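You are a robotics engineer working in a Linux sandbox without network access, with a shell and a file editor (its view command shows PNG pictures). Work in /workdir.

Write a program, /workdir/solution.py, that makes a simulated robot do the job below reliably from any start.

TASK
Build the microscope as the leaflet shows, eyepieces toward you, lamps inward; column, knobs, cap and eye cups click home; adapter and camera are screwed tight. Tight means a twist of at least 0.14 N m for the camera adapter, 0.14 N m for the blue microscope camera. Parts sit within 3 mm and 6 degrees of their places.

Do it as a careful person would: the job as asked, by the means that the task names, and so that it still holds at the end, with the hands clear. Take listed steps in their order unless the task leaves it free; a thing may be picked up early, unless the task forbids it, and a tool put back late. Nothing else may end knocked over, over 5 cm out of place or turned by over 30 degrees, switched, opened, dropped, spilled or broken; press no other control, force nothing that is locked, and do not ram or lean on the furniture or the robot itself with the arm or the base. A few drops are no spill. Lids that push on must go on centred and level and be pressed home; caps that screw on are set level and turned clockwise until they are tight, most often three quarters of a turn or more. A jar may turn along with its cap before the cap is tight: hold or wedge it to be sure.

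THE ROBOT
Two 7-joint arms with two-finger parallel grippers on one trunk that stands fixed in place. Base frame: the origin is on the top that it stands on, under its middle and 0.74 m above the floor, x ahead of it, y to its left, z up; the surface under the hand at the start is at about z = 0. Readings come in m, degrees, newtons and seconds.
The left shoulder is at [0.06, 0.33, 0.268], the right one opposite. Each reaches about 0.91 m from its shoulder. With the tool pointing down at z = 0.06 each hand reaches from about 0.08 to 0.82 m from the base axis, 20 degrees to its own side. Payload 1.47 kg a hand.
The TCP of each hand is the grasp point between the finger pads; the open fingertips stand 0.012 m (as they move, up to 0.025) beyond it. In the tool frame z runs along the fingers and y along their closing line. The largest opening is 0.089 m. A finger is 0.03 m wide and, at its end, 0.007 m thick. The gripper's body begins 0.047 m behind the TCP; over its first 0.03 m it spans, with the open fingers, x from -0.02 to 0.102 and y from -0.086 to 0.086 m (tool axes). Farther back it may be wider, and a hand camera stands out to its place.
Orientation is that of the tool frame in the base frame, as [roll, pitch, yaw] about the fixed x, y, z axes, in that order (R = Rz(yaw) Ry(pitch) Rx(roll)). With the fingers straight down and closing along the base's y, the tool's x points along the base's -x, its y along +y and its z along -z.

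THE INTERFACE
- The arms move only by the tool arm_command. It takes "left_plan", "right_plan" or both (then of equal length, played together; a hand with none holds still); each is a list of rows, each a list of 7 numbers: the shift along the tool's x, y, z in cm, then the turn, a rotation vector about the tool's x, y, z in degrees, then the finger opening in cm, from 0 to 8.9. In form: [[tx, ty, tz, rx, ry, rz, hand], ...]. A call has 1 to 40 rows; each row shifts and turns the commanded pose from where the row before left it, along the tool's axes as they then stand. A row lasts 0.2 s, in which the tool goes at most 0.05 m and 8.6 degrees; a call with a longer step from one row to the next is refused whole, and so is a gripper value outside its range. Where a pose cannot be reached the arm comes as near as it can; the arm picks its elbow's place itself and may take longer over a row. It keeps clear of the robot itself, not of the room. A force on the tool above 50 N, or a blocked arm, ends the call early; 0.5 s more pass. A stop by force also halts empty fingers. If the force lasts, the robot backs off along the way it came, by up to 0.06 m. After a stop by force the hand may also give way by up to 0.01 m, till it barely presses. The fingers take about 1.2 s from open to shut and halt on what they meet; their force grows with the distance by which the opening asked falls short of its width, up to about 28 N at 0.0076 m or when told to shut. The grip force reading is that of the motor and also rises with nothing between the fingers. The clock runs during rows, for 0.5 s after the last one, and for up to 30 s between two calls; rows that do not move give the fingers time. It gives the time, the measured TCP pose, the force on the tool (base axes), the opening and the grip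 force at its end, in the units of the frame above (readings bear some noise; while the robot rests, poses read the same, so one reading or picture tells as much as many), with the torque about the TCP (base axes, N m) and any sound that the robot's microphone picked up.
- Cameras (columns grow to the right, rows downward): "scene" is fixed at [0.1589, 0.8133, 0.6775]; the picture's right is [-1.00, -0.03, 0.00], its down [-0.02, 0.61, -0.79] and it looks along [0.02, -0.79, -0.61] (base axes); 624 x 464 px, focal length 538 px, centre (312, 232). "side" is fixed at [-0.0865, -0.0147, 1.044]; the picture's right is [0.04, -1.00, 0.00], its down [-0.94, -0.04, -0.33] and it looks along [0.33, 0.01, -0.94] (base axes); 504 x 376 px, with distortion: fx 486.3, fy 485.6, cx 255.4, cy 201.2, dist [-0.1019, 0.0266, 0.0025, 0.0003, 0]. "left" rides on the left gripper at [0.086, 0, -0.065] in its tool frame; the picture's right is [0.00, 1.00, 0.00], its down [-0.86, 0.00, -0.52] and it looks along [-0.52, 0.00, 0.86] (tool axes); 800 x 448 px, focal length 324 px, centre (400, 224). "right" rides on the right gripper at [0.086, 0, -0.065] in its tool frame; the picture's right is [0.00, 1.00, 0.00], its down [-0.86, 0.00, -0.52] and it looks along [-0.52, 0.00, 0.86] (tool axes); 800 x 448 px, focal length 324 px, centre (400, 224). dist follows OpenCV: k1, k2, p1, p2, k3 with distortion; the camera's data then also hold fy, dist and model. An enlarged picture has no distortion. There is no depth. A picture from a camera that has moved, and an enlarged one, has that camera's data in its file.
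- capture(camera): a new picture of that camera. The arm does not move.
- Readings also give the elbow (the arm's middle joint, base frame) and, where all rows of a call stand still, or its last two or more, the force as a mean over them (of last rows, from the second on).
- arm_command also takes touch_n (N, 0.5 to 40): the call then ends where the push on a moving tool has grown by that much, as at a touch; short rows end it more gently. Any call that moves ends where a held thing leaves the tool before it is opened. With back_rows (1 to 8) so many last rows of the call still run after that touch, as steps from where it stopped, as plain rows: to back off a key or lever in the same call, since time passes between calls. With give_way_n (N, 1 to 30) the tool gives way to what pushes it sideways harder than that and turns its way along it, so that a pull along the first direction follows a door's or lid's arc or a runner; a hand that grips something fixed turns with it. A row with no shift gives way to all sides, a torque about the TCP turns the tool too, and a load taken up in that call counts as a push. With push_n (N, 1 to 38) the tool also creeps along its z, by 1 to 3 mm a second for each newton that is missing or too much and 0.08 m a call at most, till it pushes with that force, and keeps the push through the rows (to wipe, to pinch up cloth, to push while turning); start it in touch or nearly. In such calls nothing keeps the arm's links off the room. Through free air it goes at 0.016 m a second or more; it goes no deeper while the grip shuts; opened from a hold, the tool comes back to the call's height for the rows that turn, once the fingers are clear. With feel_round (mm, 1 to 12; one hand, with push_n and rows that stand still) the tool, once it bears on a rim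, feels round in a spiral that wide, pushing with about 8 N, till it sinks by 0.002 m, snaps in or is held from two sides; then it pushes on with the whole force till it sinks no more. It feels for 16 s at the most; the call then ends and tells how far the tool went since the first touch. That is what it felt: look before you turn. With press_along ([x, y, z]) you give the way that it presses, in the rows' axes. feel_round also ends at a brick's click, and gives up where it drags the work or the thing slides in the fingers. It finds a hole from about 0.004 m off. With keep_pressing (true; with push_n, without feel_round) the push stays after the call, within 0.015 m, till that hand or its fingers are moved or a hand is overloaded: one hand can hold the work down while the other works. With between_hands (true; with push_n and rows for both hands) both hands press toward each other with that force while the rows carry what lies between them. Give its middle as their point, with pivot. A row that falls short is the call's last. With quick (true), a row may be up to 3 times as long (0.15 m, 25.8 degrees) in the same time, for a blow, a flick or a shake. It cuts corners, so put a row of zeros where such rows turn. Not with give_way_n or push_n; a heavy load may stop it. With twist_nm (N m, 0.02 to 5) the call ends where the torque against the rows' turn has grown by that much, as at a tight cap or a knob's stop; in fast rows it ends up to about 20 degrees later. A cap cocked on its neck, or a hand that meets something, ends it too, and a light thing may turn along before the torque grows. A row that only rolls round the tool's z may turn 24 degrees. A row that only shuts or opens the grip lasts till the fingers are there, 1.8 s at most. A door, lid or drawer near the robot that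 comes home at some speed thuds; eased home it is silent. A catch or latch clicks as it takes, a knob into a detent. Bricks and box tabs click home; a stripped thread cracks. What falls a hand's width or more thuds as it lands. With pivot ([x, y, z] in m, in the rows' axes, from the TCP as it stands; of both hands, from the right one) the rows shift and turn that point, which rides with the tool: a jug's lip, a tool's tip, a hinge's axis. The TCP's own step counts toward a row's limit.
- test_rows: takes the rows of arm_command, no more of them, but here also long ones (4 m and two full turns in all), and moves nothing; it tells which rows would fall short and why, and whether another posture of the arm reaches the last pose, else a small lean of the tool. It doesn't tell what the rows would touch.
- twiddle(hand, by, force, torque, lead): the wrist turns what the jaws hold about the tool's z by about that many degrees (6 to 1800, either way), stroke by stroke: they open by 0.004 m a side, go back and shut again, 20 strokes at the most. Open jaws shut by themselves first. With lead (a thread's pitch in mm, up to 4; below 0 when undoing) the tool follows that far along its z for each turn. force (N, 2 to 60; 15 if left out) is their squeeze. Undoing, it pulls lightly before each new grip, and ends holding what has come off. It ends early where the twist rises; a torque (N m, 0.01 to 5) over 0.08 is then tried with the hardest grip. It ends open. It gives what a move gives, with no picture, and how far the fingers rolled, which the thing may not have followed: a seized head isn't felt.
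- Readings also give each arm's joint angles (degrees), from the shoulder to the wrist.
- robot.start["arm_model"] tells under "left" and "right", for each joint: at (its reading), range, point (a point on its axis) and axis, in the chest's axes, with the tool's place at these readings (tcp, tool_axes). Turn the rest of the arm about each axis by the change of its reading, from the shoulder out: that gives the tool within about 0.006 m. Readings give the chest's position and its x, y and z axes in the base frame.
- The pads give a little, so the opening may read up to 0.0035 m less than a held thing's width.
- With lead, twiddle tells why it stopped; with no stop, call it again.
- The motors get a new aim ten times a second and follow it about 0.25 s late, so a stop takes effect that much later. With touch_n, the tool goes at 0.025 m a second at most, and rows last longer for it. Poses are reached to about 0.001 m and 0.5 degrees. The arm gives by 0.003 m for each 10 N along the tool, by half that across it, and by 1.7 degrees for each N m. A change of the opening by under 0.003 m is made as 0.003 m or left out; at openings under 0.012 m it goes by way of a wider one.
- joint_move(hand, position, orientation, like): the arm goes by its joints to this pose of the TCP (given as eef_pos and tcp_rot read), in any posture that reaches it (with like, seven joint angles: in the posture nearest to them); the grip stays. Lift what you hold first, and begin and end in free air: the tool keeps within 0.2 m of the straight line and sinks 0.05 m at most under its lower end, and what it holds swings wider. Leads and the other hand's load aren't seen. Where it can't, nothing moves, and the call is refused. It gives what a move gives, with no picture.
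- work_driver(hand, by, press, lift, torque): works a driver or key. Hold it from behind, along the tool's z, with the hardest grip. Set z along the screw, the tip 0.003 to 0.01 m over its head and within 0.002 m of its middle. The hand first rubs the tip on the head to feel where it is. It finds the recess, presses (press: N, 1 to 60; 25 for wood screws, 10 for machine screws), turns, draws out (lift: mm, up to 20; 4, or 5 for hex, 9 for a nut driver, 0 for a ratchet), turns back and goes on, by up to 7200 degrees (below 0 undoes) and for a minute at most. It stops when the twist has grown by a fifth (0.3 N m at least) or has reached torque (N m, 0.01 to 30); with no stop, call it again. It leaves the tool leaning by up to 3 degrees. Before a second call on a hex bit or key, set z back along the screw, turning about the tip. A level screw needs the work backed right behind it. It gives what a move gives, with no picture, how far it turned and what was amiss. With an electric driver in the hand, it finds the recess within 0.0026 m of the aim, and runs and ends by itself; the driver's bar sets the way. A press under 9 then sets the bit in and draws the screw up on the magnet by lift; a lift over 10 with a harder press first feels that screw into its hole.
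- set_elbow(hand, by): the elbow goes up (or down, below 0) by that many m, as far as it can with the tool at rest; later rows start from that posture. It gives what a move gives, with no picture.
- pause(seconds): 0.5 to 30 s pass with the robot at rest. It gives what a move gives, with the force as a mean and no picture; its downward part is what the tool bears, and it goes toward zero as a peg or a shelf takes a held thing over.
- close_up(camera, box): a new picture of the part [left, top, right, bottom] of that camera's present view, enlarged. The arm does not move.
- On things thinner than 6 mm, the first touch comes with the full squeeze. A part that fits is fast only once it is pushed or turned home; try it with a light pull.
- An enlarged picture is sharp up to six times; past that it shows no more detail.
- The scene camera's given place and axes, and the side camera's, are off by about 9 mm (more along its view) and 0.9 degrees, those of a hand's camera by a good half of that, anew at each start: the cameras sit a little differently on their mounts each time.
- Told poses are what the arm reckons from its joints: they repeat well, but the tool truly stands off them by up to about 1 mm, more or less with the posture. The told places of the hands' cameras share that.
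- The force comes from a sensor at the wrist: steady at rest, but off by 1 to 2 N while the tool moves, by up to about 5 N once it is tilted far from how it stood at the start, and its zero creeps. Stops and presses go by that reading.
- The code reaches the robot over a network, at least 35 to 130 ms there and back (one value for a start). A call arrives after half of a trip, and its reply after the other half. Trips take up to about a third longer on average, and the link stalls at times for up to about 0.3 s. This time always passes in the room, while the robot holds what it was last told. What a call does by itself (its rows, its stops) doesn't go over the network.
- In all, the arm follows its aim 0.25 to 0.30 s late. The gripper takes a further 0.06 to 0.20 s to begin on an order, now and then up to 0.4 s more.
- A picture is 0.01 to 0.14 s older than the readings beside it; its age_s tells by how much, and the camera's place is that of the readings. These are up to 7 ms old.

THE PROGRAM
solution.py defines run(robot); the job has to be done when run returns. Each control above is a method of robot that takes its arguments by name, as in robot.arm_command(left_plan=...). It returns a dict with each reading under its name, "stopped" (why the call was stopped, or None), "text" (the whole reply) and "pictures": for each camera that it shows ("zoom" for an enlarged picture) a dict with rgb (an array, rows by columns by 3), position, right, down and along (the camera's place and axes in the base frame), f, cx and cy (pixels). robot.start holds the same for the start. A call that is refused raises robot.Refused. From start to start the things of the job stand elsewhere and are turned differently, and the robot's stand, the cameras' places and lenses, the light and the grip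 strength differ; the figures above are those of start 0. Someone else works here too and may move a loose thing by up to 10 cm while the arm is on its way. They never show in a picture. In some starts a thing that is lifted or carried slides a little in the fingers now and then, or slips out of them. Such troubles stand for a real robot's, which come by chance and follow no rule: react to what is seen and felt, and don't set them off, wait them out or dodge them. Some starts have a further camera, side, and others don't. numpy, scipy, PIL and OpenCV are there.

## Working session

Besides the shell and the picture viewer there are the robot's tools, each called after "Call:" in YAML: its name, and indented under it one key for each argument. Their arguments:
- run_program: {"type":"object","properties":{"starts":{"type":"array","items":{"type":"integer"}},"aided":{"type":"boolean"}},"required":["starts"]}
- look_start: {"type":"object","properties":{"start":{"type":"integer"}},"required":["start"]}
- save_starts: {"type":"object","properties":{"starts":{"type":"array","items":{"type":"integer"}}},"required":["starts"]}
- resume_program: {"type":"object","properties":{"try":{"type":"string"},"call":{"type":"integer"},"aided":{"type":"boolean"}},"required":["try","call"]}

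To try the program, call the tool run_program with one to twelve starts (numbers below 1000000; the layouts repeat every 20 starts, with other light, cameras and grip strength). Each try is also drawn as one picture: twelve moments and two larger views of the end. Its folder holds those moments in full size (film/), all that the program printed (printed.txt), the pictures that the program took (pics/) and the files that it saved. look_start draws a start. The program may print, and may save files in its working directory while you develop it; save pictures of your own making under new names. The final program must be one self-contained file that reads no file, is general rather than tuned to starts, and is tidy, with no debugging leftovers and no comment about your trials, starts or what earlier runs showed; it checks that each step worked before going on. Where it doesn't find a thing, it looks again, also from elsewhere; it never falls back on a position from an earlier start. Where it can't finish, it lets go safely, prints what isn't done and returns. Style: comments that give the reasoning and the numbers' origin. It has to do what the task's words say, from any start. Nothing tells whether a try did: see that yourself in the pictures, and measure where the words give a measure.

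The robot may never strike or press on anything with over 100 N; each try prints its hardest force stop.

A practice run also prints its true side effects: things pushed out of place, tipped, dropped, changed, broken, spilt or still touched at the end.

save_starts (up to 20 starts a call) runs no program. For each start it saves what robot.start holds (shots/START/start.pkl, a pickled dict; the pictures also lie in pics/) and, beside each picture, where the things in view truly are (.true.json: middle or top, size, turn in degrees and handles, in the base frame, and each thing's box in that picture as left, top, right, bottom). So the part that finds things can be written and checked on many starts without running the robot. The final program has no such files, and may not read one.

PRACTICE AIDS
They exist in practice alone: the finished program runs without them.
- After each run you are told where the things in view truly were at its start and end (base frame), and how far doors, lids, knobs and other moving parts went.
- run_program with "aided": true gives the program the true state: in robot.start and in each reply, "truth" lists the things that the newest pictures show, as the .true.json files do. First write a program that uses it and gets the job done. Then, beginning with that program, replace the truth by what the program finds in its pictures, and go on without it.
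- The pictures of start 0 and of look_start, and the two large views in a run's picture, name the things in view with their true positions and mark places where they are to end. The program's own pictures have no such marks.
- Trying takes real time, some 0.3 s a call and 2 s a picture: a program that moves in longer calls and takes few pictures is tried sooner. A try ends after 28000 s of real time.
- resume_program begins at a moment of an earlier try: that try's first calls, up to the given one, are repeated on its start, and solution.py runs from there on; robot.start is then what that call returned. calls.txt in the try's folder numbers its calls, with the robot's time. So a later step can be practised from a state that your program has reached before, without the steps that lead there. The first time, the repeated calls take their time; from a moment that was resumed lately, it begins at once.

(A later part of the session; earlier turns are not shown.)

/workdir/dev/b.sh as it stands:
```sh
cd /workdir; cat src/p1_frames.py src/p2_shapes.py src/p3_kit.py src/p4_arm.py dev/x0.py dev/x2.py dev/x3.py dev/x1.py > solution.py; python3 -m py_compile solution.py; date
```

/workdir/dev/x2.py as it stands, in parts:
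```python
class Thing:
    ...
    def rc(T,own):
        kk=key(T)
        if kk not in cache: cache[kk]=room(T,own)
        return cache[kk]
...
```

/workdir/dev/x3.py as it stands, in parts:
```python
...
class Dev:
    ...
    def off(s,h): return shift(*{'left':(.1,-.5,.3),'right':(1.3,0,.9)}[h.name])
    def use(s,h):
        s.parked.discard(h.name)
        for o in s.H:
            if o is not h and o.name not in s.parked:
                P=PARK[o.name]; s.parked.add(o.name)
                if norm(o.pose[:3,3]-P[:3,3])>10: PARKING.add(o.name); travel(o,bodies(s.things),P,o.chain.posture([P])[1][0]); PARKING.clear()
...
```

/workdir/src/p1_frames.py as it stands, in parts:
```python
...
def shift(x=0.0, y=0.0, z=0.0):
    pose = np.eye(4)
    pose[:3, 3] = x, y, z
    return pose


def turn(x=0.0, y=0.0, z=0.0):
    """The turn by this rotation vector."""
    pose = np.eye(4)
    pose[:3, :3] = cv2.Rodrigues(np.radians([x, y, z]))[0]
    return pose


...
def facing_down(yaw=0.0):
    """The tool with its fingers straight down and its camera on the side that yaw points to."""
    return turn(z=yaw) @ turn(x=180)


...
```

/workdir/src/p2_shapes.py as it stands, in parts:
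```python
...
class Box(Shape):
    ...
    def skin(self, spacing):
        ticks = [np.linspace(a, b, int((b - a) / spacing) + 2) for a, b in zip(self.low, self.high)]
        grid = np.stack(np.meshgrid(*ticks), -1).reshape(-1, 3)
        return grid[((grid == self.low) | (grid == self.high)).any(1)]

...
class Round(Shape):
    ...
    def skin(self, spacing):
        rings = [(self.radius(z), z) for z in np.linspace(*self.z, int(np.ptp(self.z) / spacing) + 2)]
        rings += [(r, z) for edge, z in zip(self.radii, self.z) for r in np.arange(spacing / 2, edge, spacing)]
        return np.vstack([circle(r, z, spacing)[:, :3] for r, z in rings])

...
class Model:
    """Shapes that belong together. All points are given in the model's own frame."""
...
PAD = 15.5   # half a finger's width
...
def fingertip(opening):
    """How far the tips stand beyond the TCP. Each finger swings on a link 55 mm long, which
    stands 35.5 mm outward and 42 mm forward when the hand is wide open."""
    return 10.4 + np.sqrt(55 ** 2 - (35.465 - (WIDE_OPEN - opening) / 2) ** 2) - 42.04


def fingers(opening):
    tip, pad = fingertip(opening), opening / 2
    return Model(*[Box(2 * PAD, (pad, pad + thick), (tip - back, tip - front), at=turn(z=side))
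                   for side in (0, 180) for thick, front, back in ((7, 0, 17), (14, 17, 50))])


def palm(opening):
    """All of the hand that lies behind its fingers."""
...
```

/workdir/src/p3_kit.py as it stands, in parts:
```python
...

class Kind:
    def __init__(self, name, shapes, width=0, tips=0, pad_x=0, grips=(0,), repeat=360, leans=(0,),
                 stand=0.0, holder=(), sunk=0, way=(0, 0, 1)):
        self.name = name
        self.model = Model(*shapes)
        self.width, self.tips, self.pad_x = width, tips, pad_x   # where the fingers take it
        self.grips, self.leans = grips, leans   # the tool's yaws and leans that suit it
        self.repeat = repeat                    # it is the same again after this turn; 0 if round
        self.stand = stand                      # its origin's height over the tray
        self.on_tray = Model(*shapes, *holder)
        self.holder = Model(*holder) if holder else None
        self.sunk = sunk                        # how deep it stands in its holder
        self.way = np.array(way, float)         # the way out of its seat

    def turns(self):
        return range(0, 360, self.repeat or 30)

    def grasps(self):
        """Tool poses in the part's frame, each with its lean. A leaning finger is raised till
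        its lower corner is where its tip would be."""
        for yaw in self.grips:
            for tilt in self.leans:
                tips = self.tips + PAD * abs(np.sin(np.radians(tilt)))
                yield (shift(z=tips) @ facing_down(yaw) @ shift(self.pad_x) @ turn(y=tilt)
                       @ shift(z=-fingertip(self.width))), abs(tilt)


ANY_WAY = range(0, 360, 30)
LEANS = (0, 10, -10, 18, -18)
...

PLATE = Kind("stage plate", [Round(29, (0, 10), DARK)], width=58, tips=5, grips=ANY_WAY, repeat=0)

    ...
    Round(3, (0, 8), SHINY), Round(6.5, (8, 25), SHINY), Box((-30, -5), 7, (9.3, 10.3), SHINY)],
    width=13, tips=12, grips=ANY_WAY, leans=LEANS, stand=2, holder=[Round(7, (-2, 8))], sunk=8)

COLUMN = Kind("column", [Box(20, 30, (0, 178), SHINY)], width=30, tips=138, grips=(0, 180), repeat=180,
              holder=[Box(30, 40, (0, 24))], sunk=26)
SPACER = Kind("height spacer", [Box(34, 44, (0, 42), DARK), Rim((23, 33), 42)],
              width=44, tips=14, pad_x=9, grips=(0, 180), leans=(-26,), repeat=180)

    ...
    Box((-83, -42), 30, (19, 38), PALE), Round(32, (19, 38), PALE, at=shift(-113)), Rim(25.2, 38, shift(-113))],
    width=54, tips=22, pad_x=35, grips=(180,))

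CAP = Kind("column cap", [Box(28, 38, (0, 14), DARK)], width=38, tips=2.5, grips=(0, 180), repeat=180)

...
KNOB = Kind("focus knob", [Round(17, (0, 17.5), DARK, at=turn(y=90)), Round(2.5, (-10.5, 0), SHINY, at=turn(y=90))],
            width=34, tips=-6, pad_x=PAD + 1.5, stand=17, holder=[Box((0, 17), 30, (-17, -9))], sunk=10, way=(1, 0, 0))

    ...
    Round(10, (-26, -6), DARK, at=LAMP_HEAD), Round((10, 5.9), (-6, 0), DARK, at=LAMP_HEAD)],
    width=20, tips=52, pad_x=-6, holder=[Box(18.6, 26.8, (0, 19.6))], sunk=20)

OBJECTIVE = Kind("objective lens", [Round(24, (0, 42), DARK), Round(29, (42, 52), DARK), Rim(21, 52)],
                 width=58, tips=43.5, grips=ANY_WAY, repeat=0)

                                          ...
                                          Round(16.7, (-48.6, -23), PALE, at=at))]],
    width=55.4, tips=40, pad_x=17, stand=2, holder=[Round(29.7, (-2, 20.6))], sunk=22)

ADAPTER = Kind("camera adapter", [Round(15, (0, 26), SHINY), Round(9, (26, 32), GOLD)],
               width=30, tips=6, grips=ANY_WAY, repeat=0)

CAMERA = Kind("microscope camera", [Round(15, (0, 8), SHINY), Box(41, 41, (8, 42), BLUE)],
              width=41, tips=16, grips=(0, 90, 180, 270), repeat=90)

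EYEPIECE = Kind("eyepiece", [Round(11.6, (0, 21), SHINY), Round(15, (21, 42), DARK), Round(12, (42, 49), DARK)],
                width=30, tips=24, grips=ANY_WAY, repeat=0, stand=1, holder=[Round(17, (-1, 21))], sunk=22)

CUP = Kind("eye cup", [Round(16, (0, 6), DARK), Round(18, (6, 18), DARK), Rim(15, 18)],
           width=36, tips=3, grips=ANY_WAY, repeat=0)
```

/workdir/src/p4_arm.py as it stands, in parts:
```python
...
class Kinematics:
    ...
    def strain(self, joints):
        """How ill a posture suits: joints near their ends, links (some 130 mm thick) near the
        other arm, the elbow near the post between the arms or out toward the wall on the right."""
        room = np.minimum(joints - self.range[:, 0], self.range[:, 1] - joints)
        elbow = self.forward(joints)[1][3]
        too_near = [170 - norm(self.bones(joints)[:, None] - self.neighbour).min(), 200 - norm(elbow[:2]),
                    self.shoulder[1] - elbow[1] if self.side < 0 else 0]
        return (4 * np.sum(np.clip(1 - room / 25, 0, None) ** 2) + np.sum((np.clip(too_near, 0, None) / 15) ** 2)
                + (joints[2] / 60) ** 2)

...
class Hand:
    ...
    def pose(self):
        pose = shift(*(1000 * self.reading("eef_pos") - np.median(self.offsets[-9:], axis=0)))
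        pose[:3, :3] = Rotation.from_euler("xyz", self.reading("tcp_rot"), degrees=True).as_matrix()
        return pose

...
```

```bash
cd /workdir; cat dev/x2.py dev/x3.py dev/k5.py dev/off.py dev/mont.py
```

```text
class Thing:
    def __init__(s,kind,pose): s.kind,s.pose,s.placed=kind,pose,False; s.home=pose
def bodies(things,but=None):
    o=[(t.kind.model,t.pose) for t in things if t is not but]+[(t.kind.holder,t.home) for t in things if t.kind.holder]
    return o+FIXED
FIXED=[(Model(Box((0,100),1400,(0,300),at=turn(y=30))),shift(460))]+[(Model(Round(75,(0,330))),shift(60,y)) for y in(330,-330)]+[(Model(Round(60,(0,700))),shift(-10))]
def plan(hands,things,thing,seat,depth,pre=14,verbose=True):
    k=thing.kind; B=bodies(things,thing)
    fo=np.vstack([fingers(k.width+pre).skin(5),fingers(k.width).skin(5)]); po=palm(k.width+pre).skin(10); pts=np.vstack([fo,po])
    def room(T,own):
        return min(min(clearance(apply(shift(z=z)@T,pts),B) for z in(0,40)),clearance(apply(T,po),[(k.model,own)]),apply(T,po)[:,2].min()-TRAY)
    def cost(c): return max(0,(10-c)/3)**2+(50 if c<0 else 0)
    opts=[]; cache={}
    def key(T): return tuple(np.round(T[:3].ravel(),1)+0.0)
    def rc(T,own):
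        kk=key(T)
        if kk not in cache: cache[kk]=room(T,own)
        return cache[kk]
    for g,tilt in k.grasps():
        G=thing.pose@g
        for a in k.turns():
            Q=seat@turn(z=a); S=Q@g; c1,c2=rc(G,thing.pose),rc(S,Q)
            opts.append((cost(c1)+cost(c2)+(tilt/10)**2+(wrap(heading(G)-heading(S))/180)**2*.3,g,G,Q,S,c1,c2,tilt))
    opts.sort(key=lambda o:o[0]); best=None; ik={}
    def pst(h,T,d):
        kk=(h.name,key(T))
        if kk not in ik: ik[kk]=h.chain.posture([shift(*d)@T,T])
        return ik[kk]
    for c,g,G,Q,S,c1,c2,tilt in opts:
        if best and c>=best[0]: break
        for h in hands:
            a=pst(h,G,(0,0,100)); b=a and pst(h,S,Q[:3,:3]@k.way*(depth+30))
            if b:
                tot=c+a[0]+b[0]+(0.3 if h.chain.side*G[1,3]<0 else 0)
                if not best or tot<best[0]: best=(tot,h,g,Q,c1,c2,tilt,a,b,G,S)
    if verbose: print(k.name,'->',best[1].name,'cost %.2f clear %.1f %.1f lean %d yaw %.0f %.0f'%(best[0],best[4],best[5],best[6],heading(best[9]),heading(best[10])),best[7][1][1].round(0),best[8][1][1].round(0))
    return best[1],best[2],best[3]
def start0():
    T=lambda k,x,y,yaw=0: Thing(k,shift(x,y,4+k.stand)@turn(z=yaw))
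    base=Thing(BASE,shift(260,90,24)); M=base.pose
    A=M@shift(113,0,68); Hd=A@shift(-113,0,38+10-21)
    E=[Hd@t@shift(z=-21) for t in TUBES]
    steps=[('plate',T(PLATE,199,269),M,4,0),('clip1',T(CLIP,215,335),M@shift(38,-34,2)@turn(z=-35),8,0),('clip2',T(CLIP,215,390),M@shift(38,34,2)@turn(z=35),8,0),
     ('column',T(COLUMN,370,402),M@shift(113,0,0),26,1),('spacer',T(SPACER,272,239,-1),M@shift(113,0,26),152,0),('arm',T(ARM,403.7,314),A,110,0),
     ('knobA',T(KNOB,190,-78,90),A@shift(-29.6,27,21)@turn(z=90),10.5,1),('knobB',T(KNOB,256,-61.5,-90),A@shift(-29.6,-27,21)@turn(z=-90),10.5,1),
     ('cap',T(CAP,348,223,7),M@shift(113,0,170),8,1),('lamp1',T(LAMP,272,-148,90),M@shift(-6,68,0)@turn(z=90),18,0),('lamp2',T(LAMP,272,-214,90),M@shift(-6,-68,0)@turn(z=-90),18,0),
     ('obj',T(OBJECTIVE,381,-56),A@shift(-113,0,38-42),42,0),('head',T(HEAD,391,-178),Hd,21,0),
     ('adapter',T(ADAPTER,315,-82),Hd@PORT,6,0),('camera',T(CAMERA,338,-263),Hd@PORT@shift(z=26),6,0),
     ('eye1',T(EYEPIECE,198,-148),E[0],21,0),('eye2',T(EYEPIECE,198,-214),E[1],21,0),('cup1',T(CUP,209,-272.5),E[0]@shift(z=42),7,1),('cup2',T(CUP,265.5,-287.3),E[1]@shift(z=42),7,1)]
    return base,steps
import time
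PARK={'left':shift(300,620,350)@facing_down(50),'right':shift(430,-360,400)@facing_down(0)}
PARKING=set()
TABLE=(Model(Box(1400,2000,(-50,0))),np.eye(4))
def travel(h,B,goal,joints,load=None,banned=()):
    body=np.vstack([fingers(h.opening).skin(12),palm(h.opening).skin(20)]+([apply(load[1],load[0].skin(10))] if load else []))
    start,now=h.pose,h.reading('joint angles'); c=h.chain; t0=time.process_time()
    def free(qa,qb):
        pa,pb=c.forward(qa)[0][:3,3],c.forward(qb)[0][:3,3]
        for t in sorted(np.linspace(0,1,int(np.abs(qb-qa).max()/4)+3),key=lambda t:(t*3+.5)%1):
            q=qa+t*(qb-qa); T=c.forward(q)[0]; p=T[:3,3]
            if norm(p-pa-t*(pb-pa))>160 or p[2]<min(pa[2],pb[2])-35: return False
            if h.name not in PARKING and norm(c.bones(q)[:,None]-c.neighbour).min()<145: return False
            if clearance(apply(T,body),B+[TABLE],22)<22: return False
        return True
    L=range(0,360,40); qa={a:c.solve(up(start,a),now) for a in L}; qb={b:c.solve(up(goal,b),joints) for b in L}
    qa={a:q for a,q in qa.items() if q is not None and free(q,q)}; qb={a:q for a,q in qb.items() if q is not None and free(q,q)}
    for a,b,v in sorted([(a,b,v) for a in qa for b in qb for v in(None,0,80,160)],key=lambda o:o[0]+o[1]+40*(o[0]>0)+40*(o[1]>0)+(0 if o[2] is None else 80+o[2])):
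        if (b,v) in banned: continue
        way=[(up(goal,b),qb[b])]
        if v is not None:
            mid=(qa[a]+qb[b])/2; T=c.forward(mid)[0]; T[:3,3]=(start[:3,3]+goal[:3,3])/2; T[2,3]=max(start[2,3]+a,goal[2,3]+b)+v; q=c.solve(T,mid)
            if q is None: continue
            way.insert(0,(T,q))
        qs=[qa[a]]+[w[1] for w in way]
        if all(free(*p) for p in zip(qs,qs[1:])):
            if a: h.reach(up(start,a),within=5)
            try:
                for T,q in way: h.swing(T,q)
            except Failure as e:
                print(e,a,b,v,qs)
                if len(banned)>5 or 'refused' not in str(e): raise
                return travel(h,B,goal,joints,load,[*banned,(b,v)])
            log(h,'swung %d %d %s %.1f'%(a,b,v,time.process_time()-t0),up(goal,b))
            if b: h.reach(goal,within=1.5)
            return
    raise Failure('no way')
class Dev:
    def __init__(s,robot,done=0):
        if 'arm_model' not in robot.start: robot.start['arm_model']=AM
        robot.start['pictures']={h:dict(f=324.3,cx=400,cy=224) for h in('left','right')}
        s.L=Link(robot); s.H=[Hand(s.L,h) for h in('left','right')]; s.base,s.steps=start0(); s.things=[s.base]+[x[1] for x in s.steps]; s.parked=set()
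        for a,b in(s.H,s.H[::-1]): a.chain.neighbour=b.chain.bones(b.chain.posture([PARK[b.name]])[1][0])
        for x in s.steps[:done]: x[1].pose=x[2]
        for h in s.H: h.opening=min(WIDE_OPEN,round(h.width))
    def off(s,h): return shift(*{'left':(.1,-.5,.3),'right':(1.3,0,.9)}[h.name])
    def use(s,h):
        s.parked.discard(h.name)
        for o in s.H:
            if o is not h and o.name not in s.parked:
                P=PARK[o.name]; s.parked.add(o.name)
                if norm(o.pose[:3,3]-P[:3,3])>10: PARKING.add(o.name); travel(o,bodies(s.things),P,o.chain.posture([P])[1][0]); PARKING.clear()
    def fetch(s,i,hands=None):
        n,t,Q,depth,click=s.steps[i]; k=t.kind; print('=====',n,'after call',N[0])
        h,g,Q=plan(hands or s.H,s.things,t,Q,depth); s.use(h); O=s.off(h); G=O@t.pose@g; C=apply(O@t.pose,k.model.middle); size=min(2*k.model.radius+10,110)
        if k is COLUMN: C=apply(O@t.pose,(0,0,160)); size=70
        if k is ARM: C=apply(O@t.pose,(-20,0,30)); size=90
        h.opening=min(k.width+14,WIDE_OPEN); h.rest(1)
        hov=up(G,70); travel(h,bodies(s.things),hov,h.chain.posture([hov,G])[1][0]); h.rest(1)
        snap(h,n+'_a',C,size); h.move(up(G,20)); h.move(G,stride=4,touch_n=6); h.reach(G); log(h,n+' at',G); snap(h,n+'_b',C,size)
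        h.grip(0); log(h,n+' shut',G)
        h.move(up(G,k.sunk+6),stride=5,touch_n=25); log(h,n+' lifted',up(G,k.sunk+6))
        S=O@Q@g; way=Q[:3,:3]@k.way; hov=shift(*(way*(depth+26)))@S
        travel(h,bodies(s.things,t),hov,h.chain.posture([hov,S])[1][0],(k.model,inv(g))); h.rest(1)
        snap(h,n+'_c'); C=apply(O@Q,k.way*(depth+18)) if k is not KNOB else apply(O@Q,k.way*15); snap(h,n+'_d',C,min(size+30,110))
        return h,n,t,Q,S,way,depth
    def leave(s,h,n,t,Q,S,way):
        k=t.kind; h.grip(h.width+10); log(h,n+' open',S); h.reach(shift(*((way if k is not KNOB else np.array([0,0,1]))*(60 if k is not SPACER else 120)))@h.pose,within=3)
        C=apply(s.off(h)@Q,k.model.middle if k is not COLUMN else (0,0,160)); snap(h,n+'_e',C,min(2*k.model.radius+30,110)); t.pose=Q
    def step(s,i,hands=None,**kw):
        h,n,t,Q,S,way,depth=s.fetch(i,hands); insert(h,n,S,depth,way,**kw); s.leave(h,n,t,Q,S,way); return h
import pickle,time
for f in('src/p1_frames','src/p2_shapes','src/p3_kit','src/p4_arm','dev/x2'): exec(open(f'/workdir/{f}.py').read())
np.set_printoptions(suppress=True,linewidth=200)
class R: start=pickle.load(open('/workdir/shots/0/start.pkl','rb'))
L=Link(R); H=[Hand(L,h) for h in('left','right')]
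PARK={'left':shift(300,620,350)@facing_down(50),'right':shift(430,-360,400)@facing_down(0)}
for a,b in(H,H[::-1]): q=b.chain.posture([PARK[b.name]])[1][0]; print(q.round(0),b.chain.forward(q)[1][3].round(0)); a.chain.neighbour=b.chain.bones(q)
base,steps=start0(); things=[base]+[s[1] for s in steps]
for n,t,Q,d,c in steps:
    t0=time.time(); h,g,Q=plan(H,things,t,Q,d); t.pose=Q; print('   ',round(time.time()-t0,1))
"""offline: load saved shots"""
import pickle,time,json,glob,os,sys
for f in('p1_frames','p2_shapes','p3_kit','p4_arm','p5_vision'): exec(open(f'/workdir/src/{f}.py').read())
np.set_printoptions(suppress=True,linewidth=200,precision=2)
CAL={'left':np.array([-0.592, -1.092, 8.14, 0.417, -0.067, 0.08]),'right':np.array([4.872, -4.027, 5.565, 0.172, -0.309, -0.26])}
class FH:
    def __init__(s,n,w,m): s.name,s.width,s.mount=n,w,m
def load(f,hand=None,width=88.9):
    d=json.load(open(f+'.json')); d['rgb']=cv2.imread(f+'.png')[...,::-1]; n=d.get('hand',hand)
    s=Shot(d,FH(n,d.get('width',width),np.array(d['mount']) if 'mount' in d else MOUNT@twist(CAL[n]))); s.rgb=d['rgb']; s.name=os.path.basename(f); s.d=d; return s
def overlay(shot,items,others=(),g=.6):
    im=(255*(shot.rgb/255.)**g).astype('u1').copy()
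    for k,(m,p) in enumerate(items):
        q=inv(shot.camera)@p; P,_=shot.outline(m,q,[*others,*[x for x in items if x[1] is not p and x[0].solids]])
        for u in shot.pixels(apply(q,P)): cv2.circle(im,tuple(np.round(u*16).astype(int)),18,[(255,40,0),(0,255,0),(255,0,255),(255,255,0)][k%4],-1,cv2.LINE_AA,4)
    cv2.putText(im,shot.name,(4,14),0,.5,(255,255,0)); return im
def sheet(ims,out='/workdir/pics/a.png',cols=2,sc=1):
    ims=[cv2.resize(i,None,fx=sc,fy=sc,interpolation=cv2.INTER_AREA) for i in ims]; H=max(i.shape[0] for i in ims); W=max(i.shape[1] for i in ims)
    ims=[np.pad(i,((0,H-i.shape[0]),(0,W-i.shape[1]),(0,0))) for i in ims]
    while len(ims)%cols: ims.append(ims[0]*0)
    cv2.imwrite(out,np.vstack([np.hstack(ims[i:i+cols]) for i in range(0,len(ims),cols)])[...,::-1])
import sys
from PIL import Image, ImageDraw
# usage: mont.py out cols scale files...
out,cols,sc=sys.argv[1],int(sys.argv[2]),float(sys.argv[3]); fs=sys.argv[4:]
ims=[Image.open(f).convert('RGB') for f in fs]
W=int(max(i.size[0] for i in ims)*sc);H=int(max(i.size[1] for i in ims)*sc)
m=Image.new('RGB',(W*cols,H*((len(ims)+cols-1)//cols)))
import os
g=float(os.environ.get('G',0.7))
for k,i in enumerate(ims):
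    i=i.point(lambda v:int(255*(v/255)**g)).resize((int(i.size[0]*sc),int(i.size[1]*sc)),Image.LANCZOS)
    ImageDraw.Draw(i).text((3,3),os.path.basename(fs[k]),fill=(255,255,0))
    m.paste(i,((k%cols)*W,(k//cols)*H))
m.save(out)
```

View /workdir/start0/pics/000_scene.png

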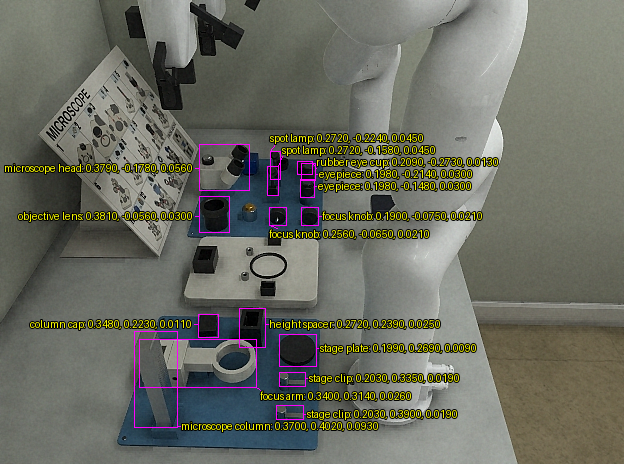

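View /workdir/start0/pics/000_side.png

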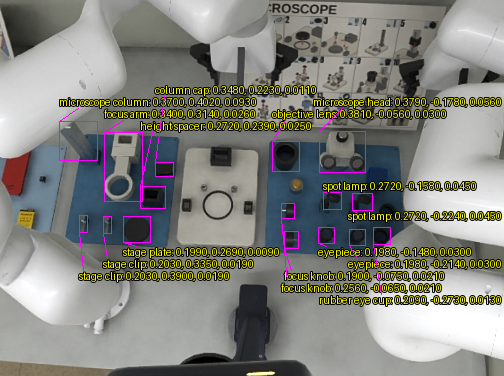

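```bash
cd /workdir; tail -20 runs/011_start0/printed.txt; ls runs/011_start0 runs/011_start0/film runs/005_start0; python3 dev/k5.py
```

```text
    D.step(4); D.step(5)
    ~~~~~~^^^
  File "solution.py", line 738, in step
    h,n,t,Q,S,way,depth=s.fetch(i,hands); insert(h,n,S,depth,way,**kw); s.leave(h,n,t,Q,S,way); return h
                        ~~~~~~~^^^^^^^^^
  File "solution.py", line 726, in fetch
    hov=up(G,70); travel(h,bodies(s.things),hov,h.chain.posture([hov,G])[1][0]); h.rest(1)
                  ~~~~~~^^^^^^^^^^^^^^^^^^^^^^^^^^^^^^^^^^^^^^^^^^^^^^^^^^^^^^^
  File "solution.py", line 700, in travel
    return travel(h,B,goal,joints,load,[*banned,(b,v)])
  File "solution.py", line 700, in travel
    return travel(h,B,goal,joints,load,[*banned,(b,v)])
  File "solution.py", line 700, in travel
    return travel(h,B,goal,joints,load,[*banned,(b,v)])
  File "solution.py", line 702, in travel
    if b: h.reach(goal,within=1.5)
          ~~~~~~~^^^^^^^^^^^^^^^^^
  File "solution.py", line 547, in reach
    raise Failure(f"the {self.name} hand fell {norm(miss[:3]):.0f} mm short ({reply['stopped']})")
<run_path>.Failure: the right hand fell 279 mm short (None)
runs/005_start0:
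calls.txt
film
film.png
pics
printed.txt
solution.py
v00.json
v00.png
v00_0.json
v00_0.png
v00_1.json
v00_1.png
v01.json
v01.png
v01_0.json
v01_0.png
v01_1.json
v01_1.png
v02.json
v02.png
v02_0.json
v02_0.png
v02_1.json
v02_1.png
v03.json
v03.png
v03_0.json
v03_0.png
v03_1.json
v03_1.png
v04.json
v04.png
v04_0.json
v04_0.png
v04_1.json
v04_1.png
v04_2.json
v04_2.png
v04_3.json
v04_3.png
v04_4.json
v04_4.png
v05.json
v05.png
v05_0.json
v05_0.png
v05_1.json
v05_1.png
v05_2.json
v05_2.png
v05_3.json
v05_3.png
v05_4.json
v05_4.png
v06.json
v06.png
v06_0.json
v06_0.png
v06_1.json
v06_1.png
v06_2.json
v06_2.png
v06_3.json
v06_3.png
v06_4.json
v06_4.png
v07.json
v07.png
v07_0.json
v07_0.png
v07_1.json
v07_1.png
v07_2.json
v07_2.png
v07_3.json
v07_3.png
v07_4.json
v07_4.png
v07_5.json
v07_5.png
v07_6.json
v07_6.png
v08.json
v08.png
v08_0.json
v08_0.png
v08_1.json
v08_1.png
v08_2.json
v08_2.png
v08_3.json
v08_3.png
v08_4.json
v08_4.png
v08_5.json
v08_5.png
v08_6.json
v08_6.png
v09.json
v09.png
v09_0.json
v09_0.png
v09_1.json
v09_1.png
v09_2.json
v09_2.png
v09_3.json
v09_3.png
v09_4.json
v09_4.png
v09_5.json
v09_5.png
v09_6.json
v09_6.png
v10.json
v10.png
v10_0.json
v10_0.png
v10_1.json
v10_1.png
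v10_2.json
v10_2.png
v10_3.json
v10_3.png
v10_4.json
v10_4.png
v10_5.json
v10_5.png
v10_6.json
v10_6.png

runs/011_start0:
calls.txt
film
film.png
pics
printed.txt
solution.py

runs/011_start0/film:
00_159s.png
01_159s.png
02_159s.png
03_169s.png
04_169s.png
05_169s.png
06_169s.png
07_169s.png
08_169s.png
09_173s.png
10_173s.png
11_173s.png
[ -5. -19.   0. 108.   0.  91.  -5.] [  15. -326.  562.]
[-50. -20.   0. 117.   0.  83.  -0.] [ 29. 292. 562.]
stage plate -> right cost 10.97 clear 10.0 1.0 lean 0 yaw 30 -0 [ 61.  44.  20.  90. -18.  49.  58.] [ 65.  16.   0. 129.  -0.  34.  65.]
    0.6
stage clip -> right cost 5.33 clear 6.0 6.0 lean 10 yaw -30 -65 [ 61.  54.  20.  70.  -8.  55. 107.] [ 56.  10.   0. 137.  18.  29. 106.]
    3.5
stage clip -> right cost 5.93 clear 7.0 7.0 lean 18 yaw -60 -25 [ 51.  64.  40.  65. -29.  48. 145.] [ 56.  24.   0. 115.  25.  47.  63.]
    4.5
column -> left cost 0.00 clear 11.4 11.4 lean 0 yaw 0 0 [-13. -25.   0. 152.   0.  53. -13.] [ 37. -11.   0. 137.   0.  55.  37.]
    0.2
height spacer -> right cost 11.91 clear 5.0 7.0 lean 26 yaw 179 180 [ 62.  39.  20.  98. -51.  52. -66.] [ 60.  15.   0. 127. -45.  33. -82.]
    0.1
focus arm -> left cost 5.24 clear 20.0 5.0 lean 0 yaw 180 180 [  40.  -10.  -40.  161.  -14.   27. -167.] [  41.  -12.    0.  146.    0.   46. -139.]
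    0.2
focus knob -> left cost 13.73 clear 3.6 1.5 lean 0 yaw 90 90 [ 72.  10.   0. 141.   0.  29. 162.] [ 35. -16.   0. 151.   0.  45. 125.]
    0.1
focus knob -> left cost 12.87 clear 3.6 1.5 lean 0 yaw -90 -90 [ 64.  16.   0. 132.   0.  32. -26.] [ 45.  -5.   0. 140.   0.  45. -45.]
    0.1
column cap -> left cost 5.58 clear 6.5 4.0 lean 0 yaw 7 0 [ 20.  -4.   0. 162.  -0.  22.  27.] [ 37. -14.   0. 133.   0.  61.  37.]
    0.3
spot lamp -> right cost 1.03 clear 13.7 12.4 lean 0 yaw 90 90 [  5. -27.  40. 166.  28.  40. -70.] [ 68.  19.   0. 115.  -0.  46. -22.]
    0.1
spot lamp -> left cost 1.26 clear 13.7 12.4 lean 0 yaw 90 -90 [ 69.  32.   0.  98.   0.  50. 159.] [ 57.  -8.   0. 150.   0.  39. -33.]
    0.1
objective lens -> right cost 8.03 clear 20.0 1.5 lean 0 yaw 30 30 [ 40.   7.   0. 138.  -0.  34.  11.] [ 65.   5.   0. 125.  -0.  50.  35.]
    0.4
microscope head -> right cost 0.11 clear 15.0 17.4 lean 0 yaw 0 0 [ 24.   0.   0. 147.  -0.  32.  24.] [ 63.   4.   0. 121.  -0.  55.  63.]
    0.1
camera adapter -> right cost 1.58 clear 20.0 6.4 lean 0 yaw 0 0 [ 24.   3.  20. 153.  -2.  25.  46.] [ 62.   1.   0. 115.  -0.  64.  62.]
    1.5
microscope camera -> left cost 0.40 clear 20.0 15.3 lean 0 yaw 0 0 [65. 48.  0. 77.  0. 55. 65.] [ 47. -30.   0. 138.   0.  72.  47.]
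    0.5
eyepiece -> left cost 11.54 clear 3.0 3.0 lean 0 yaw 180 180 [  74.   21.    0.  122.    0.   37. -106.] [116. -60. -20. 162. -50.  90. -66.]
    1.7
eyepiece -> left cost 11.30 clear 3.0 3.0 lean 0 yaw 30 35 [ 58.  32.  20. 106. -15.  45. 116.] [ 88. -39.   0. 156. -38.  67. 134.]
    0.9
eye cup -> left cost 4.88 clear 8.5 4.3 lean 0 yaw -60 -65 [ 60.  45.  20.  89. -18.  50.  27.] [123. -60. -20. 159. -49.  96.  57.]
    1.0
eye cup -> left cost 7.85 clear 20.0 1.8 lean 0 yaw -150 -145 [ 58.  51.  20.  78. -19.  55. -68.] [ 91. -40.   0. 153. -37.  72. -45.]
    0.9
```

```bash
cd /workdir; python3 - <<'E'
import re
s=open('src/p3_kit.py').read()
a=s.index('class Kind:'); b=s.index('ANY_WAY =')
s=s[:a]+'''class Grasp:
    """A way to take a part: the tool's pose in the part's frame, and the width between the pads."""

    def __init__(self, yaw, width, tips, pad_x, tilt):
        # A leaning finger is raised till its lower corner is where its tip would be.
        tips += PAD * abs(np.sin(np.radians(tilt)))
        self.tool = shift(z=tips) @ facing_down(yaw) @ shift(pad_x) @ turn(y=tilt) @ shift(z=-fingertip(width))
        self.width, self.lean = width, abs(tilt)


def grasps(yaws, width, tips, pad_x=0, leans=(0,)):
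    """The fingertips go down to the height `tips`, and stand pad_x toward the camera's side."""
    return [Grasp(yaw, width, tips, pad_x, tilt) for yaw in yaws for tilt in leans]


class Kind:
    def __init__(self, name, shapes, grasps=(), repeat=360, stand=0.0, holder=(), sunk=0, way=(0, 0, 1)):
        self.name, self.model, self.grasps = name, Model(*shapes), grasps
        self.repeat = repeat                    # it is the same again after this turn; 0 if round
        self.stand = stand                      # its origin's height over the tray
        self.on_tray = Model(*shapes, *holder)
        self.holder = Model(*holder) if holder else None
        self.sunk = sunk                        # how deep it stands in its holder
        self.way = np.array(way, float)         # the way out of its seat

    def turns(self):
        return range(0, 360, self.repeat or 30)


'''+s[b:]
R=[('width=58, tips=5, grips=ANY_WAY,','grasps(ANY_WAY, 58, 5),'),
('width=13, tips=12, grips=ANY_WAY, leans=LEANS,','grasps(ANY_WAY, 13, 12, leans=LEANS),'),
('width=30, tips=138, grips=(0, 180),','grasps((0, 180), 30, 138),'),
('width=44, tips=14, pad_x=9, grips=(0, 180), leans=(-26,),','grasps((0, 180), 44, 14, 9, [-26]) + grasps((90, 270), 34, 14, 14, [-26]),'),
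('width=54, tips=22, pad_x=35, grips=(180,))','grasps([180], 54, 22, 35))'),
('width=38, tips=2.5, grips=(0, 180),','grasps((0, 180), 38, 2.5) + grasps((90, 270), 28, 2.5),'),
('width=34, tips=-6, pad_x=PAD + 1.5,','grasps([0], 34, -6, PAD + 1.5),'),
('width=20, tips=52, pad_x=-6,','grasps([0], 20, 52, -6),'),
('width=58, tips=43.5, grips=ANY_WAY,','grasps(ANY_WAY, 58, 43.5),'),
('width=55.4, tips=40, pad_x=17,','grasps([0], 55.4, 40, 17),'),
('width=30, tips=6, grips=ANY_WAY,','grasps(ANY_WAY, 30, 6),'),
('width=41, tips=16, grips=(0, 90, 180, 270),','grasps((0, 90, 180, 270), 41, 16),'),
('width=30, tips=24, grips=ANY_WAY,','grasps(ANY_WAY, 30, 24),'),
('width=36, tips=3, grips=ANY_WAY,','grasps(ANY_WAY, 36, 3),')]
for x,y in R:
    assert x in s,x
    s=s.replace(x,y)
open('src/p3_kit.py','w').write(s)
s=open('dev/x2.py').read()
s=s.replace('''    fo=np.vstack([fingers(k.width+pre).skin(5),fingers(k.width).skin(5)]); po=palm(k.width+pre).skin(10); pts=np.vstack([fo,po])
    def room(T,own):
''','''    sk={}
    for w in {g.width for g in k.grasps}:
        fo=np.vstack([fingers(w+pre).skin(5),fingers(w).skin(5)]); po=palm(w+pre).skin(10); sk[w]=np.vstack([fo,po]),po
    def room(T,own,w):
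        pts,po=sk[w]
''').replace('def rc(T,own):','def rc(T,own,w):').replace('room(T,own)\n','room(T,own,w)\n').replace('''    for g,tilt in k.grasps():
        G=thing.pose@g''','''    for g in k.grasps:
        G=thing.pose@g.tool; tilt=g.lean''').replace('S=Q@g; c1,c2=rc(G,thing.pose),rc(S,Q)','S=Q@g.tool; c1,c2=rc(G,thing.pose,g.width),rc(S,Q,g.width)')
open('dev/x2.py','w').write(s)
s=open('dev/x3.py').read()
s=s.replace('s.use(h); O=s.off(h);','s.use(h); W=g.width; g=g.tool; O=s.off(h);').replace('min(k.width+14','min(W+14').replace('.min()<145','.min()<160')
open('dev/x3.py','w').write(s)
s=open('src/p4_arm.py').read()
s=s.replace('too_near = [170 -','too_near = [190 -')
open('src/p4_arm.py','w').write(s)
E
python3 dev/k5.py; sh dev/b.sh
```

```text
[ -5. -19.   0. 108.   0.  91.  -5.] [  15. -326.  562.]
[-50. -20.   0. 117.   0.  83.  -0.] [ 29. 292. 562.]
stage plate -> right cost 15.99 clear 10.0 1.0 lean 0 yaw 30 -0 [ 61.  44.  20.  90. -18.  49.  58.] [ 65.  16.   0. 129.  -0.  34.  65.]
    0.7
stage clip -> right cost 6.27 clear 7.0 7.0 lean 18 yaw 150 115 [ 58.  53.  20.  73.   2.  52. -81.] [ 54.   9.   0. 139.  35.  28. -92.]
    3.9
stage clip -> left cost 6.96 clear 7.0 7.0 lean 18 yaw -0 35 [-15. -23.   0. 173.  -6.  48. -10.] [ 31.  -5.   0. 153.  25.  42.  46.]
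    5.7
column -> left cost 0.00 clear 11.4 11.4 lean 0 yaw 0 0 [-13. -25.   0. 152.   0.  53. -13.] [ 37. -11.   0. 137.   0.  55.  37.]
    0.2
height spacer -> left cost 8.69 clear 7.3 7.0 lean 26 yaw -91 -90 [ 43.  -8.   0. 160. -26.  48. -27.] [ 49.  15.   0. 122. -19.  65. -30.]
    0.3
focus arm -> left cost 5.24 clear 20.0 5.0 lean 0 yaw 180 180 [  40.  -10.  -40.  161.  -14.   27. -167.] [  41.  -12.    0.  146.    0.   46. -139.]
    0.2
focus knob -> left cost 13.73 clear 3.6 1.5 lean 0 yaw 90 90 [ 72.  10.   0. 141.   0.  29. 162.] [ 35. -16.   0. 151.   0.  45. 125.]
    0.2
focus knob -> left cost 12.87 clear 3.6 1.5 lean 0 yaw -90 -90 [ 64.  16.   0. 132.   0.  32. -26.] [ 45.  -5.   0. 140.   0.  45. -45.]
    0.1
column cap -> left cost 4.25 clear 20.0 4.0 lean 0 yaw 97 90 [ 20.  -4.   0. 162.  -0.  22. 117.] [ 37. -14.   0. 133.   0.  61. 127.]
    0.2
spot lamp -> right cost 1.03 clear 13.7 12.4 lean 0 yaw 90 90 [  5. -27.  40. 166.  28.  40. -70.] [ 68.  19.   0. 115.  -0.  46. -22.]
    0.1
spot lamp -> left cost 1.26 clear 13.7 12.4 lean 0 yaw 90 -90 [ 69.  32.   0.  98.   0.  50. 159.] [ 57.  -8.   0. 150.   0.  39. -33.]
    0.2
objective lens -> right cost 8.03 clear 20.0 1.5 lean 0 yaw 30 30 [ 40.   7.   0. 138.  -0.  34.  11.] [ 65.   5.   0. 125.  -0.  50.  35.]
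    0.5
microscope head -> right cost 0.11 clear 15.0 17.4 lean 0 yaw 0 0 [ 24.   0.   0. 147.  -0.  32.  24.] [ 63.   4.   0. 121.  -0.  55.  63.]
    0.2
camera adapter -> right cost 1.58 clear 20.0 6.4 lean 0 yaw 0 0 [ 24.   3.  20. 153.  -2.  25.  46.] [ 62.   1.   0. 115.  -0.  64.  62.]
    1.7
microscope camera -> left cost 0.40 clear 20.0 15.3 lean 0 yaw 0 0 [65. 48.  0. 77.  0. 55. 65.] [ 47. -30.   0. 138.   0.  72.  47.]
    0.6
eyepiece -> left cost 11.54 clear 3.0 3.0 lean 0 yaw 180 180 [  74.   21.    0.  122.    0.   37. -106.] [116. -60. -20. 162. -50.  90. -66.]
    2.0
eyepiece -> left cost 11.71 clear 3.0 3.0 lean 0 yaw 30 35 [ 58.  32.  20. 106. -15.  45. 116.] [ 88. -39.   0. 156. -38.  67. 134.]
    1.0
eye cup -> left cost 8.47 clear 8.5 4.3 lean 0 yaw -60 -65 [ 60.  45.  20.  89. -18.  50.  27.] [123. -60. -20. 159. -49.  96.  57.]
    1.1
eye cup -> left cost 7.85 clear 20.0 1.8 lean 0 yaw -150 -145 [ 58.  51.  20.  78. -19.  55. -68.] [ 91. -40.   0. 153. -37.  72. -45.]
    0.8
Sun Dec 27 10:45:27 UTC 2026
```

Call:
resume_program:
  try: "008_start0"
  call: 104

```text
start 0: the program crashed; ended at 572 s after 252 calls; force stops 0; side effects: ms head is still touched; picture: runs/012_start0/film.png
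truly, at the start (base frame, m): stage plate middle [0.199, 0.269, 0.009], turned -99.0 degrees; stage clip middle [0.203, 0.335, 0.019], turned -90.0 degrees; stage clip middle [0.203, 0.39, 0.019], turned -90.0 degrees; spot lamp middle [0.272, -0.158, 0.045], turned -90.0 degrees; spot lamp middle [0.272, -0.224, 0.045], turned -90.0 degrees; height spacer middle [0.272, 0.239, 0.025], turned -91.0 degrees; focus arm middle [0.34, 0.314, 0.026], turned -90.0 degrees; objective lens middle [0.381, -0.056, 0.03], turned -87.0 degrees; microscope head middle [0.379, -0.178, 0.056], turned -90.0 degrees; eyepiece middle [0.198, -0.148, 0.03], turned -90.0 degrees; eyepiece middle [0.198, -0.214, 0.03], turned -90.0 degrees; microscope column middle [0.37, 0.402, 0.093], turned -90.0 degrees; focus knob middle [0.19, -0.075, 0.021], turned 0.0 degrees; focus knob middle [0.256, -0.065, 0.021], turned 0.0 degrees; column cap middle [0.348, 0.223, 0.011], turned -83.0 degrees; rubber eye cup middle [0.209, -0.273, 0.013], turned -88.0 degrees
truly, at the end (base frame, m): stage plate middle [0.264, 0.103, 0.029], turned -123.0 degrees; stage clip middle [0.294, 0.079, 0.038], turned -121.0 degrees; stage clip middle [0.29, 0.133, 0.038], turned -51.0 degrees; spot lamp middle [0.253, 0.114, 0.037], turned -73.0 degrees; spot lamp middle [0.253, 0.029, 0.065], turned 90.0 degrees; height spacer middle [0.374, 0.113, 0.072], turned -86.0 degrees; focus arm middle [0.309, 0.111, 0.111], turned -87.0 degrees; objective lens middle [0.255, 0.12, 0.145], turned -97.0 degrees; microscope head middle [0.258, 0.088, 0.217], turned -90.0 degrees; eyepiece middle [0.198, -0.148, 0.03], turned -90.0 degrees; eyepiece middle [0.198, -0.214, 0.03], turned -90.0 degrees; microscope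 column middle [0.372, 0.114, 0.114], turned -86.0 degrees; focus knob middle [0.34, 0.144, 0.112], turned 18.0 degrees; focus knob middle [0.344, 0.081, 0.115], turned -5.0 degrees; column cap middle [0.449, -0.004, 0.007], turned -48.0 degrees; rubber eye cup middle [0.209, -0.273, 0.013], turned -88.0 degrees
ow l']
230 obj slid t 546.0 p d[ 2.55  0.34 27.26 -0.01 -0.58  0.4 ] F [-0.4  0.1 -1. ] M [-0.02, -0.05, 0.01] w 57.7 26.1 q [ 48.   2.  16. 123.  -2.  55.  35.]
      # 231 arm_command ['stopped in row 8 (right hand): the force on the tool changed by as much as was asked; the commanded pose now l']
231 obj down t 548.2 p d[ 2.95  0.14 26.26  0.05 -0.09  0.4 ] F [0.1 0.4 0.8] M [-0.06, 0.0, 0.01] w 57.7 25.5 q [ 48.   3.  16. 123.  -1.  55.  34.]
232 obj open t 549.5 p d[ 2.95  0.14 26.26  0.05 -0.09  0.4 ] F [-0.3  0.4  0.2] M [-0.04, -0.03, 0.0] w 67.5 0.2 q [ 48.   3.  16. 123.  -1.  55.  34.]
===== head after call 234
microscope head -> right cost 0.11 clear 15.0 17.4 lean 0 yaw 0 0 [ 24.   0.   0. 147.  -0.  32.  24.] [ 63.   4.   0. 121.  -0.  55.  63.]
236 swung 0 0 None 0.2 t 553.9 p d[ 0.25  0.39  0.57 -0.    0.1   0.1 ] F [-0.6  0.   0.3] M [-0.01, -0.09, 0.0] w 67.5 0.1 q [ 26.  -9.  -3. 143.  -1.  46.  24.]
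242 head at t 561.2 p d[ 0.08  0.9  -0.43 -0.1   0.2   0.  ] F [-0.3  0.4  0.1] M [-0.05, -0.06, 0.01] w 67.5 0.0 q [ 26.   1.  -3. 147.   0.  33.  24.]
244 head shut t 563.2 p d[-0.62  0.49 -0.44 -0.1  -0.2  -0.  ] F [-1.4  0.1  1.3] M [0.06, 0.05, 0.03] w 56.0 27.1 q [ 26.   0.  -3. 147.  -0.  32.  24.]
245 head lifted t 565.5 p d[ 0.08 -0.51  0.06  0.4   0.1  -0.  ] F [-0.2  0.4 -5.1] M [-0.05, -0.13, 0.01] w 56.0 27.2 q [ 26.  -4.  -3. 146.   0.  38.  23.]
248 swung 40 0 0 0.4 t 569.9 p d[ 0.78  0.79  4.56 -0.1   0.2   0.1 ] F [-0.4 -4.5  2.7] M [-0.15, 0.0, 0.11] w 56.0 27.9 q [ 51.   1.  11. 115.   0.  64.  62.]
Traceback (most recent call last):
  File "solution.py", line 748, in run
    D.step(9); D.step(10); D.step(11); D.step(12,over=6)
                                       ~~~~~~^^^^^^^^^^^
  File "solution.py", line 743, in step
    h,n,t,Q,S,way,depth=s.fetch(i,hands); insert(h,n,S,depth,way,**kw); s.leave(h,n,t,Q,S,way); return h
                                          ~~~~~~^^^^^^^^^^^^^^^^^^^^^^
  File "solution.py", line 606, in insert
    h.reach(o(depth+2)); h.rest(); log(h,n+' mouth',S)
    ~~~~~~~^^^^^^^^^^^^
  File "solution.py", line 549, in reach
    raise Failure(f"the {self.name} hand fell {norm(miss[:3]):.0f} mm short ({reply['stopped']})")
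<run_path>.Failure: the right hand fell 12 mm short (None)
```

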